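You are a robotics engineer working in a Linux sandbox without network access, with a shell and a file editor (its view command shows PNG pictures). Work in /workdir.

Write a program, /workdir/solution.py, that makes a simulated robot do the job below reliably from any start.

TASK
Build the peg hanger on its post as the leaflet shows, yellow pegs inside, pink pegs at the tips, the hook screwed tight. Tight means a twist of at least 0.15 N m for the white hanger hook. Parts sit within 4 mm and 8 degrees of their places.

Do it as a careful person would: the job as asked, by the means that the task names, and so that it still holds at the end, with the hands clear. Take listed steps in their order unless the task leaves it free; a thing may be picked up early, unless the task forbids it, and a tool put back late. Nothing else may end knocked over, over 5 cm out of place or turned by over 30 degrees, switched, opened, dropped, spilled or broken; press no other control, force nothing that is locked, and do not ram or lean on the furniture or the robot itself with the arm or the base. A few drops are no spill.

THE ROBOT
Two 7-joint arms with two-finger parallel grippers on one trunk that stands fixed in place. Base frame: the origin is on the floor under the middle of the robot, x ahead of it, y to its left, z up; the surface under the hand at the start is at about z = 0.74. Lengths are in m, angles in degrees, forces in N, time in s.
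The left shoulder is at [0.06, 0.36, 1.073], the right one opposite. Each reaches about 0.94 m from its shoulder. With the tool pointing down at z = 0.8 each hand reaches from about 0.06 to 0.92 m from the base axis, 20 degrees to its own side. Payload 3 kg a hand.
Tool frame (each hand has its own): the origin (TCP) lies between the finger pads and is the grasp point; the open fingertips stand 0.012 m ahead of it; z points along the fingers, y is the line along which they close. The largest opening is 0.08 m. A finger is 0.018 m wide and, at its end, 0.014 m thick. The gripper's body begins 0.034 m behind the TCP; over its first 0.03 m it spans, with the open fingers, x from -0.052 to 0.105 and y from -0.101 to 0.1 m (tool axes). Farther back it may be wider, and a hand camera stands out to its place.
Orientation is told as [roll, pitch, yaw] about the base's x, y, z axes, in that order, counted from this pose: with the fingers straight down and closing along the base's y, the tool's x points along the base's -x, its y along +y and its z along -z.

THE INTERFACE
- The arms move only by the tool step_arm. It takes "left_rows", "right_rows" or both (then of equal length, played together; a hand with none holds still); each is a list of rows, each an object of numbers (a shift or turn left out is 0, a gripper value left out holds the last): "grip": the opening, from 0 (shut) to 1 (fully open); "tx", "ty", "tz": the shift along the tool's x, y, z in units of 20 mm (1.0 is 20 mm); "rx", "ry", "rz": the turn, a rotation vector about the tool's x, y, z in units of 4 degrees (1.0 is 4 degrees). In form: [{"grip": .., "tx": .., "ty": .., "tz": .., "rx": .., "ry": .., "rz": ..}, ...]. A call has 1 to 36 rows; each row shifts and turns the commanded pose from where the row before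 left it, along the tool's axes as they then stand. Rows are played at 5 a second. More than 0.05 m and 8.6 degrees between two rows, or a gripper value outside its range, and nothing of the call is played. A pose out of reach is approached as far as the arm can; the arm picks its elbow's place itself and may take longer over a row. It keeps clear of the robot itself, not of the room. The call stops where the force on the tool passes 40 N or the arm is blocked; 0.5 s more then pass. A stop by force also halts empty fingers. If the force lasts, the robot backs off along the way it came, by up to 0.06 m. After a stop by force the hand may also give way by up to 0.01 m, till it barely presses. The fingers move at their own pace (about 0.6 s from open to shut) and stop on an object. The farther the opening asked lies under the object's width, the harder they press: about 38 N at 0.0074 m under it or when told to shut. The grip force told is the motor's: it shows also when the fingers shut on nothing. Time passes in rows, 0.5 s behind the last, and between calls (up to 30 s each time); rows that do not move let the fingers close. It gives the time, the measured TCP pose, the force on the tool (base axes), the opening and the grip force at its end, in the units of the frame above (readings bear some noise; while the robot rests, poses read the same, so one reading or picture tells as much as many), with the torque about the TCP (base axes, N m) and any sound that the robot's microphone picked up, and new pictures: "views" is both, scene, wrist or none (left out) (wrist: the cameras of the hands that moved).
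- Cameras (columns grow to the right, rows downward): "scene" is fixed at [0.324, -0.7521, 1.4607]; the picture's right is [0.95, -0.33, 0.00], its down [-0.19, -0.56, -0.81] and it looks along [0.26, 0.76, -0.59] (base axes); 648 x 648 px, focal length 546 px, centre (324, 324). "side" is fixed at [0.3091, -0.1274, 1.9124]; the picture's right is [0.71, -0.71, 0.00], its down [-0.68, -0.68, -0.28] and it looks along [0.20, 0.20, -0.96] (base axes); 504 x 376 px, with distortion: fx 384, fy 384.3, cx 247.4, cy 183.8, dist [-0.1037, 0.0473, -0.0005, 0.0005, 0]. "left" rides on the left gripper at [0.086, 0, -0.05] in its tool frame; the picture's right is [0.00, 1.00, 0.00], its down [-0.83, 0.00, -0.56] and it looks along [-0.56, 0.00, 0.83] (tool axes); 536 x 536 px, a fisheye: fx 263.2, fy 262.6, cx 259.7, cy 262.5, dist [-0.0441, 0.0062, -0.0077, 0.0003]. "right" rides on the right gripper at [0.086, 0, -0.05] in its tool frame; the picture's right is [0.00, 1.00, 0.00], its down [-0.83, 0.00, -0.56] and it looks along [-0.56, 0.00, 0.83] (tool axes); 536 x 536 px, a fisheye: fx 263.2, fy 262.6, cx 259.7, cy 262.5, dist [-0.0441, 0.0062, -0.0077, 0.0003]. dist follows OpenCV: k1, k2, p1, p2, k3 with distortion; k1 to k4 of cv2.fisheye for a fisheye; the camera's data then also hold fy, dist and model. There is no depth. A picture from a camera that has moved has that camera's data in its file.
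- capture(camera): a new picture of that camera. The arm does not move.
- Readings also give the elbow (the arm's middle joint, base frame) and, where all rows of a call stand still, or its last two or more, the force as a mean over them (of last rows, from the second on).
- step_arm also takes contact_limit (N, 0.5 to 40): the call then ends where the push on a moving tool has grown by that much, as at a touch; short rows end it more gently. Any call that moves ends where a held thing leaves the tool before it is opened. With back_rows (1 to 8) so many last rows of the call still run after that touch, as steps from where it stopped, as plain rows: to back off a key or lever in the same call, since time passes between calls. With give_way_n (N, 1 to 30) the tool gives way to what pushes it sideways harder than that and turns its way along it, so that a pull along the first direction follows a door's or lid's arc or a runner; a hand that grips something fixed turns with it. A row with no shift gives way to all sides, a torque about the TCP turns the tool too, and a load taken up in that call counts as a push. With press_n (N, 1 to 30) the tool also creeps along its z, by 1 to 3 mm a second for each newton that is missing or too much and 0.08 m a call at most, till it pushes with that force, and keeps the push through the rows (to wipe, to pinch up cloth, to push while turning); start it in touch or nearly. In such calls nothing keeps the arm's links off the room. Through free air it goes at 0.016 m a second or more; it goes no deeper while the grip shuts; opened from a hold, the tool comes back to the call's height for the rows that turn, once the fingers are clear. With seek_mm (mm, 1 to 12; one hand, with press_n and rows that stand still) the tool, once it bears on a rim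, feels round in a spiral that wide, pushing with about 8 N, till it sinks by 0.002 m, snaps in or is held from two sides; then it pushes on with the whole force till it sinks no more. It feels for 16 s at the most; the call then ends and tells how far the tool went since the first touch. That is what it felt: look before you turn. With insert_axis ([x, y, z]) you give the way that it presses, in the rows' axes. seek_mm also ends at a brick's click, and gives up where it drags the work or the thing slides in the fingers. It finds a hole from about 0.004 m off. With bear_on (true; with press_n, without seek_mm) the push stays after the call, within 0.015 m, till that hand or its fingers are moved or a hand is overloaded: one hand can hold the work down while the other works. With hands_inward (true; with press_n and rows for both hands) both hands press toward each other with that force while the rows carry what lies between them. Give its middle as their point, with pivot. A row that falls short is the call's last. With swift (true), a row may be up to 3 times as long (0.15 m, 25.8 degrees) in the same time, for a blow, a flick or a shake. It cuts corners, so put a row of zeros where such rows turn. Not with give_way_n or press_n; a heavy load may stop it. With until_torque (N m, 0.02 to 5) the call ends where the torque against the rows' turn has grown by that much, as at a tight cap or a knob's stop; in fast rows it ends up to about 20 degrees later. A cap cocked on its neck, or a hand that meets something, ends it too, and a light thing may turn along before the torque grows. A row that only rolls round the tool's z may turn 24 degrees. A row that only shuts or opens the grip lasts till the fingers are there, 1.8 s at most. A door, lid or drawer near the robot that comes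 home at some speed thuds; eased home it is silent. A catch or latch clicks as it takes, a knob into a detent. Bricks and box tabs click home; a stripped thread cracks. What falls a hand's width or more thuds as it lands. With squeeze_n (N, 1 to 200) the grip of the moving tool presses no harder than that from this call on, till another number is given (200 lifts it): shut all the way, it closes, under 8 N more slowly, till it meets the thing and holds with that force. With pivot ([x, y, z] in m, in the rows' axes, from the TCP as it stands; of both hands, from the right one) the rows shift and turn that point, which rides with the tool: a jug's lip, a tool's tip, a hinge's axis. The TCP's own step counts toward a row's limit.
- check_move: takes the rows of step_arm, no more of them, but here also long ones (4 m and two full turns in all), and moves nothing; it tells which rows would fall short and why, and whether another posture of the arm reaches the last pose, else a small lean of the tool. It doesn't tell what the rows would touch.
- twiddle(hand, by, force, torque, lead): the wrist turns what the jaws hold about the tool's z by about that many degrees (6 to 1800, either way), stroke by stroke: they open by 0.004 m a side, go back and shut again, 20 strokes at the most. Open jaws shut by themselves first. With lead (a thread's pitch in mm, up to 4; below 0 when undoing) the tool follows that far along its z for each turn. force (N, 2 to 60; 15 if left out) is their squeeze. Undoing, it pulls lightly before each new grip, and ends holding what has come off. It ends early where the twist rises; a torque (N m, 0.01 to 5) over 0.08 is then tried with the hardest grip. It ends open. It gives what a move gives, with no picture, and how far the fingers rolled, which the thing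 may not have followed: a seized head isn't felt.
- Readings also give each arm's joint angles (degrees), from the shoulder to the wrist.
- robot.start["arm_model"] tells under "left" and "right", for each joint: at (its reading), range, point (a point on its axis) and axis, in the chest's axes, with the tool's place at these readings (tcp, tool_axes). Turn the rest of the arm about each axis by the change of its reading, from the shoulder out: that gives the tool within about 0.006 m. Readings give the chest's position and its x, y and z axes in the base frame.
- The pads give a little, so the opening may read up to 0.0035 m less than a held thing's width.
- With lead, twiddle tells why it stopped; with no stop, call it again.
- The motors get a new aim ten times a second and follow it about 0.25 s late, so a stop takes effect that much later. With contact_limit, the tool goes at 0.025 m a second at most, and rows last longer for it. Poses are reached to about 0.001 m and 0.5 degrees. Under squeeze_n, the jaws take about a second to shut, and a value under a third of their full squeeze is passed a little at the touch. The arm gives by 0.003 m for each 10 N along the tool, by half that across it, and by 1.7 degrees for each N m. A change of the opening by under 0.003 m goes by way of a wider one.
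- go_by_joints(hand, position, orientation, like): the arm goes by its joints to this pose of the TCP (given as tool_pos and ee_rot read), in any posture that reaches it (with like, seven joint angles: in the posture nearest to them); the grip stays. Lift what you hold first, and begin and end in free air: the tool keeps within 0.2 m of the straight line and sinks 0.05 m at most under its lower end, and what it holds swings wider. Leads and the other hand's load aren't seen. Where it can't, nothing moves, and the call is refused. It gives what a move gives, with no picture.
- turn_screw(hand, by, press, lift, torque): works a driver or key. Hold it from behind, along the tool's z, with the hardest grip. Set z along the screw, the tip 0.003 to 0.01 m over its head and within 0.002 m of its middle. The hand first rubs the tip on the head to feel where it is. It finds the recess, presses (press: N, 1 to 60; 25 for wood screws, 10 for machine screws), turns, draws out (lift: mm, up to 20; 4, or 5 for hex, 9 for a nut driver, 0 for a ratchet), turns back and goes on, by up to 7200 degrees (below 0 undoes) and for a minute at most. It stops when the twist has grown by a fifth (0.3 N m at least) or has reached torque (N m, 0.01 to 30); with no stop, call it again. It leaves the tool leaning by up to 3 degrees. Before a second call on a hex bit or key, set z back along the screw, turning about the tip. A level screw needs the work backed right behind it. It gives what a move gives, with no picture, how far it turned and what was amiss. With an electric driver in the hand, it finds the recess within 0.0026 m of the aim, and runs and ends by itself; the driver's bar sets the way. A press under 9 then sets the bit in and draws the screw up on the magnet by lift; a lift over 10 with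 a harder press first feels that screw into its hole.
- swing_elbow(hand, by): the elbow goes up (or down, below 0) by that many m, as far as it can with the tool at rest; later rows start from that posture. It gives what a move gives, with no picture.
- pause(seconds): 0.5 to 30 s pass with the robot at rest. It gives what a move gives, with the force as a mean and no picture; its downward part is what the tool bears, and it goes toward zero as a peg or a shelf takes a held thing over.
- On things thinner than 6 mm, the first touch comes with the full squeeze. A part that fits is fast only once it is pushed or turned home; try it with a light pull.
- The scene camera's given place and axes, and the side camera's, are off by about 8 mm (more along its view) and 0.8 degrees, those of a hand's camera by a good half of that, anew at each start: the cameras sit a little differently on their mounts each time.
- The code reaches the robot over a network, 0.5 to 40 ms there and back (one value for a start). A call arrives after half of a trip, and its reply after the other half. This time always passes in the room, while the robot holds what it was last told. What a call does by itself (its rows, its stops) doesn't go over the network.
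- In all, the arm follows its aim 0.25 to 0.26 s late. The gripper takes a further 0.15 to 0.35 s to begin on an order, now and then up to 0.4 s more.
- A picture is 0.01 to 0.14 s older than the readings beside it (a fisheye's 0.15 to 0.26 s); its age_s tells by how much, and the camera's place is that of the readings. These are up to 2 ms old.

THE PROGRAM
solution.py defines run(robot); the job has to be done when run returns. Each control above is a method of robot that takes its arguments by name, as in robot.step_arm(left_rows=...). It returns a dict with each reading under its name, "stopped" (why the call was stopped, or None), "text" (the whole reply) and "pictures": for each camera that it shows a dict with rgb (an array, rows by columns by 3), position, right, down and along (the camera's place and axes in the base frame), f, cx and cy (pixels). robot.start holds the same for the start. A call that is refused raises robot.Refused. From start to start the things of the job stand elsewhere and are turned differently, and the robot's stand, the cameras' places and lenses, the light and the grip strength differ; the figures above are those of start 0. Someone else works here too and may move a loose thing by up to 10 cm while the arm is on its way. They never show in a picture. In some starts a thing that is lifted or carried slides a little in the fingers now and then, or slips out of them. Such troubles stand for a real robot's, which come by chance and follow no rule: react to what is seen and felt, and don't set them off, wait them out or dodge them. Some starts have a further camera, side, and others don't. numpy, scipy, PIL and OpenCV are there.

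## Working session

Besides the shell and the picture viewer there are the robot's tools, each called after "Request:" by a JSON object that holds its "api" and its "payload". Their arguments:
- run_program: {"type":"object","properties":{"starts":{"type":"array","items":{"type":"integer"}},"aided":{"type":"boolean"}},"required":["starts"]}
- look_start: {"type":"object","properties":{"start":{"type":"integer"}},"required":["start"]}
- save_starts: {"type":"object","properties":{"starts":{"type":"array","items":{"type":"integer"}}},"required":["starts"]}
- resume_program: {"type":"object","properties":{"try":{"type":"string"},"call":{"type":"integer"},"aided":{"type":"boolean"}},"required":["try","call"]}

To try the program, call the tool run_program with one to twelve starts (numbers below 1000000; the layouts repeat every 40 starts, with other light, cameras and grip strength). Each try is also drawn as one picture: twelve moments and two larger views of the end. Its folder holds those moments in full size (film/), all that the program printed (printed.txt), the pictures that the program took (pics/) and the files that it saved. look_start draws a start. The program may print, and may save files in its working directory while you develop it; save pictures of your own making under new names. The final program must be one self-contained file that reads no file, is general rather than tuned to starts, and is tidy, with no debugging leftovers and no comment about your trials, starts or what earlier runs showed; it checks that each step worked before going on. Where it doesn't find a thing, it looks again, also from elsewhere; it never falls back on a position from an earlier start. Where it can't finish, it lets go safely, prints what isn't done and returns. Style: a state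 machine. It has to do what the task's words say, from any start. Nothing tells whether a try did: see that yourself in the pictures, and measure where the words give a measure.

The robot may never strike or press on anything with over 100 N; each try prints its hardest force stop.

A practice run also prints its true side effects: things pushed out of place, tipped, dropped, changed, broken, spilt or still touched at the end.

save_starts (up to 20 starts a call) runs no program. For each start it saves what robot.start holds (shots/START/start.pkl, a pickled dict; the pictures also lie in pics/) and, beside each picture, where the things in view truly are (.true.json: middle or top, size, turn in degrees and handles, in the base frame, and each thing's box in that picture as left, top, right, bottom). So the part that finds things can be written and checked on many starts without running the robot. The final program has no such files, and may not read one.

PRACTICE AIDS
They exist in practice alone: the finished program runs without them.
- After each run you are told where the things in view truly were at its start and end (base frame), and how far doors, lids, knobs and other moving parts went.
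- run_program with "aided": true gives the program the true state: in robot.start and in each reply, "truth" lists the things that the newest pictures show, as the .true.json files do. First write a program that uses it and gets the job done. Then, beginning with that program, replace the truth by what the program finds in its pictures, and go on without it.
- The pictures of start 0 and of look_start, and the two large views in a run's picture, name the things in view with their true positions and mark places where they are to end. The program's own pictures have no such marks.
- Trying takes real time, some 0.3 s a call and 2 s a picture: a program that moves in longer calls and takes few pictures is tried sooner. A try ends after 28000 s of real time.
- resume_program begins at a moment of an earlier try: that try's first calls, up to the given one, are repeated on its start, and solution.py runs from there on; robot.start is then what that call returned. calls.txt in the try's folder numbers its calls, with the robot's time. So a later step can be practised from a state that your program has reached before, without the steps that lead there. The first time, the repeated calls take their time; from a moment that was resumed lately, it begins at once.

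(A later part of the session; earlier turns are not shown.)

View /workdir/dev/a.png

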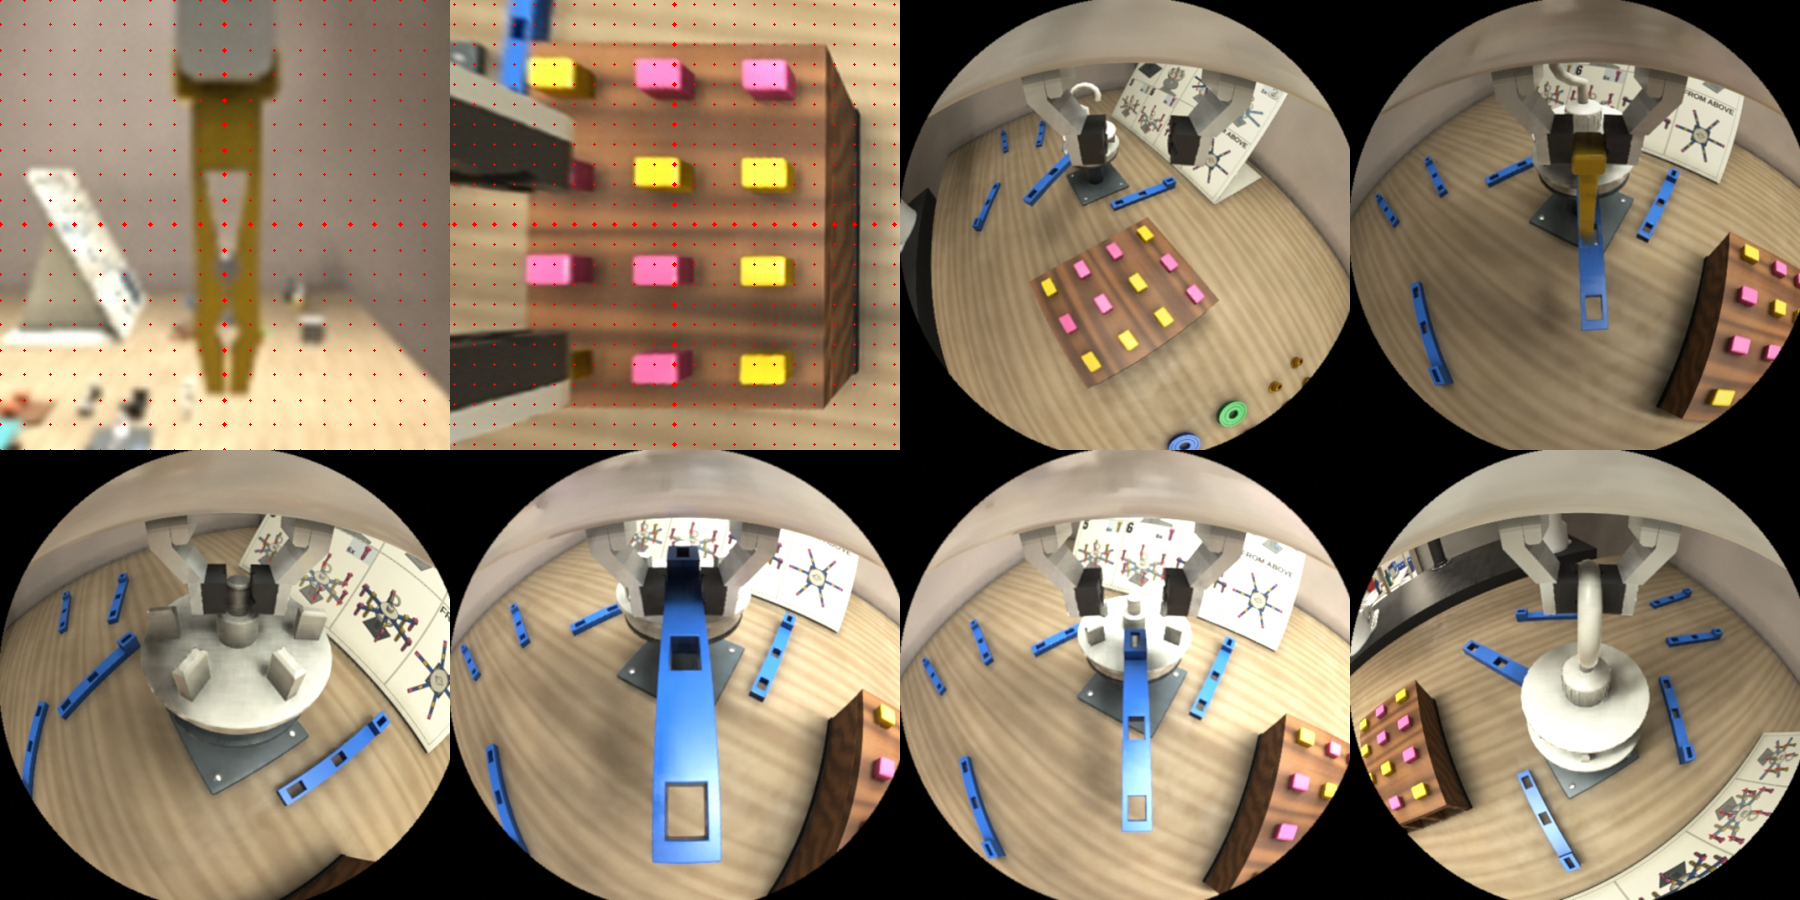

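```bash
cd /workdir; ls; ls dev; ls runs; cat dev/base.py; cat dev/view.py
```

```text
dev
pics
runs
shots
solution.py
start0
a.png
base.py
col.py
fit0.py
m_left0.png
m_left1.png
m_right0.png
m_right1.png
m_scene0.png
m_scene1.png
p0.pkl
view.py
002_start1
003_start0
004_start0
005_start0
006_start0
007_start0
008_start0
import numpy as np, cv2, pickle, time
from scipy.spatial.transform import Rotation as Rot
R0=np.diag([-1.,1,-1])
def rot_of(rpy): return Rot.from_euler('xyz',rpy,degrees=True).as_matrix()@R0
class Bot:
    def __init__(s,robot):
        s.r=robot; s.last=robot.start; s.n=0; s.shots=[]; s.cmd={h:s.pose(h) for h in('left','right')}
    def pose(s,h): return np.array(s.last[h+'_tool_pos']),rot_of(s.last[h+'_ee_rot'])
    def rows(s,p,R,p1,R1,step=0.04,turn=7,grip=None):
        rv=Rot.from_matrix(R.T@R1).as_rotvec(degrees=True)
        n=max(1,int(np.ceil(max(np.linalg.norm(p1-p)/step,np.linalg.norm(rv)/turn))))
        out=[];Rc=R.copy();dR=Rot.from_rotvec(rv/n,degrees=True).as_matrix()
        for i in range(n):
            t=Rc.T@(p1-p)/n/0.02
            row=dict(tx=float(t[0]),ty=float(t[1]),tz=float(t[2]),rx=float(rv[0]/n/4),ry=float(rv[1]/n/4),rz=float(rv[2]/n/4))
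            if grip is not None: row['grip']=grip
            out.append(row);Rc=Rc@dR
        return out
    def step(s,h,rows,**k):
        for i in range(0,len(rows),36):
            s.last=s.r.step_arm(**{h+'_rows':rows[i:i+36]},**k)
            if s.last['stopped']: print('stopped',s.last['stopped'][:150]);break
        return s.last
    def go(s,h,p1,rpy,step=0.04,turn=7,grip=None,track=False,**k):
        p,R=s.cmd[h] if track else s.pose(h); R1=rot_of(rpy) if np.ndim(rpy)==1 else rpy
        s.cmd[h]=(np.array(p1,float),R1)
        return s.step(h,s.rows(p,R,np.array(p1,float),R1,step,turn,grip),**k)
    def err(s,h,tag=''):
        p,R=s.pose(h);c,C=s.cmd[h]
        print(tag,'err',((p-c)*1000).round(1),Rot.from_matrix(R@C.T).as_rotvec(degrees=True).round(2))
    def show(s,h,tag=''):
        l=s.last
        print(tag,'t',l['time_s'],h,l[h+'_tool_pos'],l[h+'_ee_rot'],'F',l[h+'_wrist_force'],'T',l[h+'_ft_torque'],'w',l[h+'_gripper_width'],l[h+'_finger_force'])
    def cap(s,h,name=None,wait=True):
        if wait: s.last=s.r.pause(seconds=0.5)
        r=s.r.capture(camera=h); pic=r['pictures'][h]
        d=dict(pic)
        if h in('left','right'): d['tool']=s.pose(h)
        d['name']=name;d['cam']=h;d['read']={k:v for k,v in s.last.items() if k not in('pictures','text')}
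        s.shots.append(d); pickle.dump(d,open(f'shot_{len(s.shots):03d}_{name}.pkl','wb'))
        return d
import pickle, numpy as np, cv2, glob, sys
def load(run): return [pickle.load(open(f,'rb')) for f in sorted(glob.glob(run+'/shot_*.pkl'))]
def undist(d,f=500,size=1000,flip=True,center=None):
    K=np.array([[d['f'],0,d['cx']],[0,d['fy'],d['cy']],[0,0,1]])
    Kn=np.array([[f,0,size/2],[0,f,size/2],[0,0,1.]])
    R=np.eye(3)
    if center is not None:
        v=cv2.fisheye.undistortPoints(np.array([[center]],float),K,np.array(d['dist']))[0,0]
        z=np.array([v[0],v[1],1]);z/=np.linalg.norm(z);x=np.cross([0,1,0],z);x/=np.linalg.norm(x);y=np.cross(z,x);R=np.array([x,y,z])
    m1,m2=cv2.fisheye.initUndistortRectifyMap(K,np.array(d['dist']),R,Kn,(size,size),cv2.CV_32FC1)
    im=cv2.remap(d['rgb'],m1,m2,cv2.INTER_CUBIC)[:,:,::-1]
    return np.ascontiguousarray(im[::-1,::-1] if flip else im)
def axes(d): return np.array([d['right'],d['down'],d['along']]).T
def project(d,P):
    q=(np.asarray(P,float)-d['position'])@axes(d)
    if d.get('model')=='fisheye':
        r=np.hypot(q[...,0],q[...,1])+1e-12; th=np.arctan2(r,q[...,2]); k=d['dist']; t2=th*th
        s=th*(1+t2*(k[0]+t2*(k[1]+t2*(k[2]+t2*k[3]))))/r
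        return np.stack([d['cx']+d['f']*s*q[...,0],d['cy']+d['fy']*s*q[...,1]],-1)
    x=q[...,0]/q[...,2];y=q[...,1]/q[...,2]
    if 'dist' in d:
        k=d['dist'];r2=x*x+y*y;s=1+r2*(k[0]+r2*(k[1]+r2*k[4]))
        x,y=x*s+2*k[2]*x*y+k[3]*(r2+2*x*x),y*s+k[2]*(r2+2*y*y)+2*k[3]*x*y
    return np.stack([d['cx']+d['f']*x,d['cy']+d.get('fy',d['f'])*y],-1)
def ortho(d,c,z,half,res):
    n=int(2*half/res); u=(np.arange(n)-(n-1)/2)*res
    X=c[0]-u[:,None]+0*u[None]; Y=c[1]-u[None]+0*u[:,None]
    uv=project(d,np.stack([X,Y,0*X+z],-1)).astype(np.float32)
    return cv2.remap(d['rgb'],uv[...,0],uv[...,1],cv2.INTER_CUBIC)[:,:,::-1].copy()
```

```bash
cd /workdir; cat dev/fit0.py; cat solution.py | tail -120
```

```text
import sys; sys.path.insert(0,'/workdir/dev')
from view import *
from scipy.spatial.transform import Rotation as Rot
from scipy.optimize import least_squares
from scipy.ndimage import map_coordinates, gaussian_filter1d
def rz(a): a=np.radians(a); return np.array([[np.cos(a),-np.sin(a),0],[np.sin(a),np.cos(a),0],[0,0,1]])
def corrected(d,c):
    e=dict(d); A=axes(d); B=A@Rot.from_rotvec(c[3:],degrees=True).as_matrix()
    e['position']=d['position']+A@(np.asarray(c[:3])/1000); e['right'],e['down'],e['along']=B.T; return e
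class M:
    def __init__(s): s.P=[];s.T=[];s.S=[];s.L=[]
    def line(s,a,b,n,l=''):
        a,b=np.array(a,float),np.array(b,float);t=0.15+0.7*(np.arange(n)+.5)/n if n<8 else (np.arange(n)+1)/(n+1)
        s.P.append(a+t[:,None]*(b-a));s.T.append(np.tile((b-a)/np.linalg.norm(b-a),(n,1)));s.L+=[l]*n
    def loop(s,poly,z,n,l=''):
        for i in range(len(poly)): s.line([*poly[i-1],z],[*poly[i],z],n[i%len(n)] if np.ndim(n) else n,l)
    def solid(s,poly,z0,z1):
        poly=np.array(poly);e=poly-np.roll(poly,1,0);N=np.c_[e[:,1],-e[:,0]];N/=np.linalg.norm(N,axis=1)[:,None]
        N*=np.sign(((poly-poly.mean(0))*N).sum(1))[:,None]
        s.S.append((np.r_[np.c_[N,0*N[:,0]],[[0,0,1],[0,0,-1]]],np.r_[(N*poly).sum(1),z1,-z0]))
    def prism(s,poly,z0,z1,n,nv=0,l='',bottom=True):
        s.loop(poly,z1,n,l+'top')
        if bottom:s.loop(poly,z0,n,l+'bot')
        if nv:
            for p in poly:s.line([*p,z0],[*p,z1],nv,l+'v')
        s.solid(poly,z0,z1)
    def circle(s,r,z,n,l=''):
        a=np.arange(n)*2*np.pi/n;s.P.append(np.c_[r*np.cos(a),r*np.sin(a),0*a+z]);s.T.append(np.c_[-np.sin(a),np.cos(a),0*a]);s.L+=[l]*n
    def cyl(s,r,z0,z1,n,l='',bottom=True,eye=None):
        s.circle(r,z1,n,l+'top')
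        if bottom:s.circle(r,z0,n,l+'bot')
        if eye is not None:
            a=np.arctan2(eye[1],eye[0]);b=np.arccos(r/np.hypot(*eye[:2]))
            for q in(a-b,a+b):s.line([r*np.cos(q),r*np.sin(q),z0],[r*np.cos(q),r*np.sin(q),z1],5,l+'sil')
        s.solid(ngon(r,48),z0,z1)
    def done(s): s.P=np.vstack(s.P);s.T=np.vstack(s.T);s.L=np.array(s.L);return s
    def visible(s,eye):
        ok=np.ones(len(s.P),bool);D=eye-s.P
        for A,b in s.S:
            num=(b-0.15)-s.P@A.T;den=D@A.T;t=num/np.where(abs(den)<1e-9,1e-9,den)
            hi=np.minimum(np.where(den>=0,t,9).min(1),1);lo=np.maximum(np.where(den<0,t,-9).max(1),0);ok&=~(lo<hi)
        return ok
def ngon(r,n,a0=0): a=np.radians(a0)+np.arange(n)*2*np.pi/n;return np.c_[r*np.cos(a),r*np.sin(a)]
def rect(x0,x1,w): return np.array([[x0,-w/2],[x1,-w/2],[x1,w/2],[x0,w/2]],float)
def place(model,p,d):
    d=corrected(d,[p[d['cam'][0]+k] for k in 'xyzabc'])
    o,R=model.pose(p,d);eye=R.T@(d['position']-o)*1000;m=model(p,eye)
    P=o+m.P@R.T/1000;uv=project(d,P);t=project(d,P+m.T@R.T*1e-4)-uv;ln=np.linalg.norm(t,axis=1);t/=ln[:,None]
    return m,eye,uv,np.c_[-t[:,1],t[:,0]]
def measure(d,uv,n,R):
    im=d['rgb'].astype(np.float32);s=np.arange(-R-2,R+2.01,.5);t=np.c_[n[:,1],-n[:,0]];pr=0
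    for k in(-1,0,1):
        q=(uv[:,None]+s[None,:,None]*n[:,None]+k*t[:,None]).astype(np.float32);pr=pr+cv2.remap(im,q[...,0],q[...,1],cv2.INTER_CUBIC)/3
    g=np.linalg.norm(gaussian_filter1d(pr,1.2,axis=1,order=1),axis=2)*2
    pk=(g[:,1:-1]>g[:,2:])&(g[:,1:-1]>=g[:,:-2])&(abs(s[1:-1])<=R)
    sc=np.where(pk,np.sqrt(g[:,1:-1])*np.exp(-(s[1:-1]/R)**2),0);i=sc.argmax(1)+1;r=np.arange(len(i))
    a,b,c=g[r,i-1],g[r,i],g[r,i+1];off=s[i]+.5*.5*(a-c)/np.minimum(a-2*b+c,-1e-6)
    return off,np.where(sc.max(1)>0,b,0)
def fit(jobs,p,free,Rs=(8,5,3,2,1.5,1.5),verbose=True):
    for R in Rs:
        obs=[]
        for model,d in jobs:
            m,eye,uv,n=place(model,p,d);ok=m.visible(eye)&(np.hypot(*(uv-[260,262]).T)<255)&(uv[:,1]<400)
            if hasattr(model,'keep'): ok&=model.keep(m,uv,d)
            off,g=measure(d,uv,n,R);ok&=g>5
            obs.append((ok,(uv+off[:,None]*n)[ok],n[ok],np.minimum(g[ok]/20,1)**.5))
        def res(x):
            q=dict(p);q.update(zip(free,x))
            return np.concatenate([((place(model,q,d)[2][ok]-t)*n).sum(1)*w for (model,d),(ok,t,n,w) in zip(jobs,obs)]+[(x-x0)*0.05])
        x0=np.array([p[k] for k in free],float);x=x0.copy()
        r=res(x);J=np.stack([(res(x+1e-2*e)-r)/1e-2 for e in np.eye(len(x))],1);dx=0*x
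        for it in range(8):
            rr=r+J@dx;w=1/(1+(rr/max(R/4,.35))**2);H=J.T@(J*w[:,None]);dx=-np.linalg.solve(H,J.T@(w*r))
        p.update(zip(free,x+dx))
    sd=np.sqrt(np.diag(np.linalg.inv(H)))*0.3
    if verbose: print('n',len(r),'med',np.median(abs(rr)).round(3),' '.join(f'{k}={p[k]:.2f}±{s:.2f}' for k,s in zip(free,sd)))
    return p
def overlay(model,p,d,size=450,pad=12):
    m,eye,uv,n=place(model,p,d);ok=m.visible(eye);uv=uv[ok]
    c=(uv.min(0)+uv.max(0))/2;r=(uv.max(0)-uv.min(0)).max()/2+pad;k=size/2/r
    A=np.array([[-k,0,size/2+k*c[0]],[0,-k,size/2+k*c[1]]]);im=cv2.warpAffine(d['rgb'][:,:,::-1].copy(),A,(size,size),flags=cv2.INTER_CUBIC)
    for q in uv: cv2.circle(im,tuple(((A[:,:2]@q+A[:,2])*16).astype(int)),20,(0,0,255),-1,cv2.LINE_AA,4)
    return im
def grid(ims,n,f='dev/a.png'):
    while len(ims)%n: ims.append(0*ims[0])
    cv2.imwrite(f,np.vstack([np.hstack(ims[i:i+n]) for i in range(0,len(ims),n)]))
def posed(k):
    def deco(f):
        f.pose=lambda p,d:(np.array([p[k+'X'],p[k+'Y'],p['Z']])/1000,rz(p[k+'A']));return f
    return deco
@posed('p')
def post(p,eye):
    m=M();m.prism(rect(-p['pw']/2,p['pw']/2,p['pw']),0,p['ph'],14,l='plate');m.cyl(p['cr'],p['ph'],p['dz']-p['dt'],0,eye=eye)
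    m.cyl(p['dr'],p['dz']-p['dt'],p['dz'],72,'disc');m.prism(ngon(p['hr'],6,p['ha']),p['dz'],p['hz'],4,3,'hex');return m.done()
@posed('a')
def arm(p,eye):
    m=M();x0=-66;x1=x0+p['al'];xb=x0+p['bl']
    m.prism(rect(xb,x1,p['aw']),0,p['ah'],[4,20],2,'bar');m.prism(rect(x0,xb,p['bw']),0,p['bh'],5,4,'blk')
    m.loop(rect(x0+p['s0']-p['s0l']/2,x0+p['s0']+p['s0l']/2,p['s0w']),p['bh'],[2,5],'s0')
    for k in('s1','s2'):m.loop(rect(x0+p[k]-p['sl']/2,x0+p[k]+p['sl']/2,p['sw']),p['ah'],[3,5],k)
    return m.done()
@posed('h')
def hub(p,eye):
    m=M();m.cyl(p['Hr'],p['Hz']-p['Ht'],p['Hz'],72,'disc');m.cyl(p['Br'],p['Hz'],p['Bz'],24,'boss',eye=eye);m.cyl(p['Sr'],p['Bz'],p['Sz'],16,'stud',eye=eye,bottom=False)
    for k in range(6):m.prism(rect(p['Tr']-p['Tl']/2,p['Tr']+p['Tl']/2,p['Tw'])@rz(60*k)[:2,:2].T,p['Hz'],p['Tz'],[2,4],4,'tab')
    return m.done()
@posed('k')
def hook(p,eye):
    m=M();m.cyl(p['Kr'],0,p['Kz'],72,'disc',bottom=False);m.cyl(p['Nr'],p['Kz'],p['Nz'],24,'nut',eye=eye)
    a=np.radians(np.linspace(-15,235,30));C=np.c_[p['Rx']+p['Rr']*np.cos(a),0*a,p['Rz']+p['Rr']*np.sin(a)];T=np.c_[-np.sin(a),0*a,np.cos(a)]
    zs=np.linspace(p['Nz']+3,p['Nz']+12,4);C=np.r_[C,np.c_[0*zs,0*zs,zs]];T=np.r_[T,np.tile([0,0,1.],(4,1))]
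    N=np.cross(T,eye-C);N/=np.linalg.norm(N,axis=1)[:,None]
    for sg in(-1,1):m.P.append(C+sg*p['Rw']*N);m.T.append(T);m.L+=['ring']*len(C)
    return m.done()
P0=dict(Z=740,pX=655,pY=145,pA=0,pw=100,ph=5,cr=14,dz=80,dt=3,dr=48,hr=9,ha=0,hz=90,aX=546,aY=272,aA=-157,al=132,bl=20,aw=16,ah=10,bw=16,bh=20,s0=10,s0l=13,s0w=6,s1=68,s2=120,sl=15,sw=9,
 hX=777,hY=-142,hA=111,Hr=50,Hz=16,Ht=4,Br=10,Bz=32,Sr=6,Sz=50,Tr=36,Tl=12,Tw=5,Tz=32,kX=815,kY=-290,kA=0,Kr=45,Kz=3,Nr=14,Nz=20,Rx=0,Rr=22,Rz=60,Rw=4)
for h in'lr':
    for k in'xyzabc':P0[h+k]=0.
sa,ca=np.sin(np.radians(34.25)),np.cos(np.radians(34.25))
MR=np.array([[0,1,0],[-ca,0,-sa],[-sa,0,ca]]).T;MP=np.array([0.086,0,-0.05])
def retool(S):
    for d in S:
        p,R=d['tool'];d['position']=p+R@MP;d['right'],d['down'],d['along']=(R@MR).T
    return S
import numpy as np, cv2, pickle, time
from scipy.spatial.transform import Rotation as Rot
R0=np.diag([-1.,1,-1])
def rot_of(rpy): return Rot.from_euler('xyz',rpy,degrees=True).as_matrix()@R0
class Bot:
    def __init__(s,robot):
        s.r=robot; s.last=robot.start; s.n=0; s.shots=[]; s.cmd={h:s.pose(h) for h in('left','right')}
    def pose(s,h): return np.array(s.last[h+'_tool_pos']),rot_of(s.last[h+'_ee_rot'])
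    def rows(s,p,R,p1,R1,step=0.04,turn=7,grip=None):
        rv=Rot.from_matrix(R.T@R1).as_rotvec(degrees=True)
        n=max(1,int(np.ceil(max(np.linalg.norm(p1-p)/step,np.linalg.norm(rv)/turn))))
        out=[];Rc=R.copy();dR=Rot.from_rotvec(rv/n,degrees=True).as_matrix()
        for i in range(n):
            t=Rc.T@(p1-p)/n/0.02
            row=dict(tx=float(t[0]),ty=float(t[1]),tz=float(t[2]),rx=float(rv[0]/n/4),ry=float(rv[1]/n/4),rz=float(rv[2]/n/4))
            if grip is not None: row['grip']=grip
            out.append(row);Rc=Rc@dR
        return out
    def step(s,h,rows,**k):
        for i in range(0,len(rows),36):
            s.last=s.r.step_arm(**{h+'_rows':rows[i:i+36]},**k)
            if s.last['stopped']: print('stopped',s.last['stopped'][:150]);break
        return s.last
    def go(s,h,p1,rpy,step=0.04,turn=7,grip=None,track=False,**k):
        p,R=s.cmd[h] if track else s.pose(h); R1=rot_of(rpy) if np.ndim(rpy)==1 else rpy
        s.cmd[h]=(np.array(p1,float),R1)
        return s.step(h,s.rows(p,R,np.array(p1,float),R1,step,turn,grip),**k)
    def err(s,h,tag=''):
        p,R=s.pose(h);c,C=s.cmd[h]
        print(tag,'err',((p-c)*1000).round(1),Rot.from_matrix(R@C.T).as_rotvec(degrees=True).round(2))
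    def show(s,h,tag=''):
        l=s.last
        print(tag,'t',l['time_s'],h,l[h+'_tool_pos'],l[h+'_ee_rot'],'F',l[h+'_wrist_force'],'T',l[h+'_ft_torque'],'w',l[h+'_gripper_width'],l[h+'_finger_force'])
    def cap(s,h,name=None,wait=True):
        if wait: s.last=s.r.pause(seconds=0.5)
        r=s.r.capture(camera=h); pic=r['pictures'][h]
        d=dict(pic)
        if h in('left','right'): d['tool']=s.pose(h)
        d['name']=name;d['cam']=h;d['read']={k:v for k,v in s.last.items() if k not in('pictures','text')}
        s.shots.append(d); pickle.dump(d,open(f'shot_{len(s.shots):03d}_{name}.pkl','wb'))
        return d
def u(a): return np.array([np.cos(np.radians(a)),np.sin(np.radians(a)),0])
def fine(b,h,p,rpy):
    p=np.array(p,float);b.go(h,p+[0,0,0.004],rpy,track=True);c=p.copy()
    for i in range(3):
        b.go(h,c,rpy,track=True);e=b.pose(h)[0]-p
        if np.hypot(*e[:2])<0.0003:break
        c[:2]-=e[:2]*0.8
    print('fine',(e*1000).round(1));return c
def down(b,h,mm,n,tag):
    for i in range(n):
        b.step(h,[dict(tz=mm/20)]);b.show(h,tag)
        if b.last[h+'_wrist_force'][2]>8:break
    print([l for l in b.last['text'].split('\n') if 'sound' in l or 'heard' in l])
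def sync(b,h): b.cmd[h]=b.pose(h)

def run(robot):
    b=Bot(robot);P=np.array([0.66,0.15,0]);h='right'
    G=lambda h,p,r,**k:b.go(h,p,r,track=True,**k)
    b.step(h,[dict(tz=-0.2)]);b.show(h)
    done=False
    for k in range(9):
        for j in range(2):
            b.step(h,[dict(rz=3.75)]*6,press_n=3,until_torque=0.25);b.show(h,f'turn{k}')
            if b.last['stopped']: done=True;print(b.last['text']);break
        if done:break
        b.step(h,[dict(grip=0.35)]);p=b.pose(h)[0];b.step(h,[dict(tz=-0.5)]*3);b.step(h,[dict(rz=-5.625)]*8);b.step(h,[dict(tz=0.5)]*3);b.step(h,[dict(grip=0)]);b.show(h,'regrip')
    b.cap(h,'tight')
    for i in range(4):
        b.step(h,[dict(rz=0.25),{},{}]);b.show(h,'more')
        if abs(b.last['right_ft_torque'][2])>0.3:break
    b.step(h,[dict(grip=0.35)]);b.step(h,[dict(tz=-1)]*3);b.cap(h,'tight');b.go(h,[0.6,-0.1,1.0],[0,0,60]);b.cap(h,'tight')
    b.go(h,[0.565,-0.149,0.9],[0,0,94],grip=0.35);b.cap(h,'rack');b.go(h,[0.565,-0.149,0.83],[0,0,94]);b.go(h,[0.565,-0.149,0.816],[0,0,94]);b.step(h,[dict(grip=0)]);b.show(h,'peg')
    b.go(h,[0.565,-0.149,0.9],[0,0,94]);b.cap(h,'peg');b.go(h,[0.5,-0.05,1.05],[0,0,0]);b.cap(h,'peg')
    b.go('left',[0.45,0.25,1.0],[0,0,-90]);b.go('left',[0.5,0.05,1.06],[0,-55,-90]);b.cap('left','look');b.go(h,[0.5,-0.07,1.05],[0,0,-30]);b.cap('left','look');b.go('left',[0.45,0.3,1.1],[0,0,-90]);b.go('left',[0.4,0.35,1.1],[0,0,0])
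    t=P+u(210)*0.096
    b.go(h,t+[0,0,0.93],[0,0,30]);b.go(h,t+[0,0,0.912],[0,0,30]);b.go(h,t+[0,0,0.910],[0,0,30]);b.cap(h,'pegover');down(b,h,5,14,'peg');b.cap(h,'pegin')
    b.step(h,[dict(tz=-0.25)]);b.show(h,'pull');b.step(h,[dict(tz=-0.25)]);b.show(h,'pull');b.step(h,[dict(tz=0.3)]);b.step(h,[dict(grip=0.35)]);b.step(h,[dict(tz=-1)]*3);b.cap(h,'pegdone')
```

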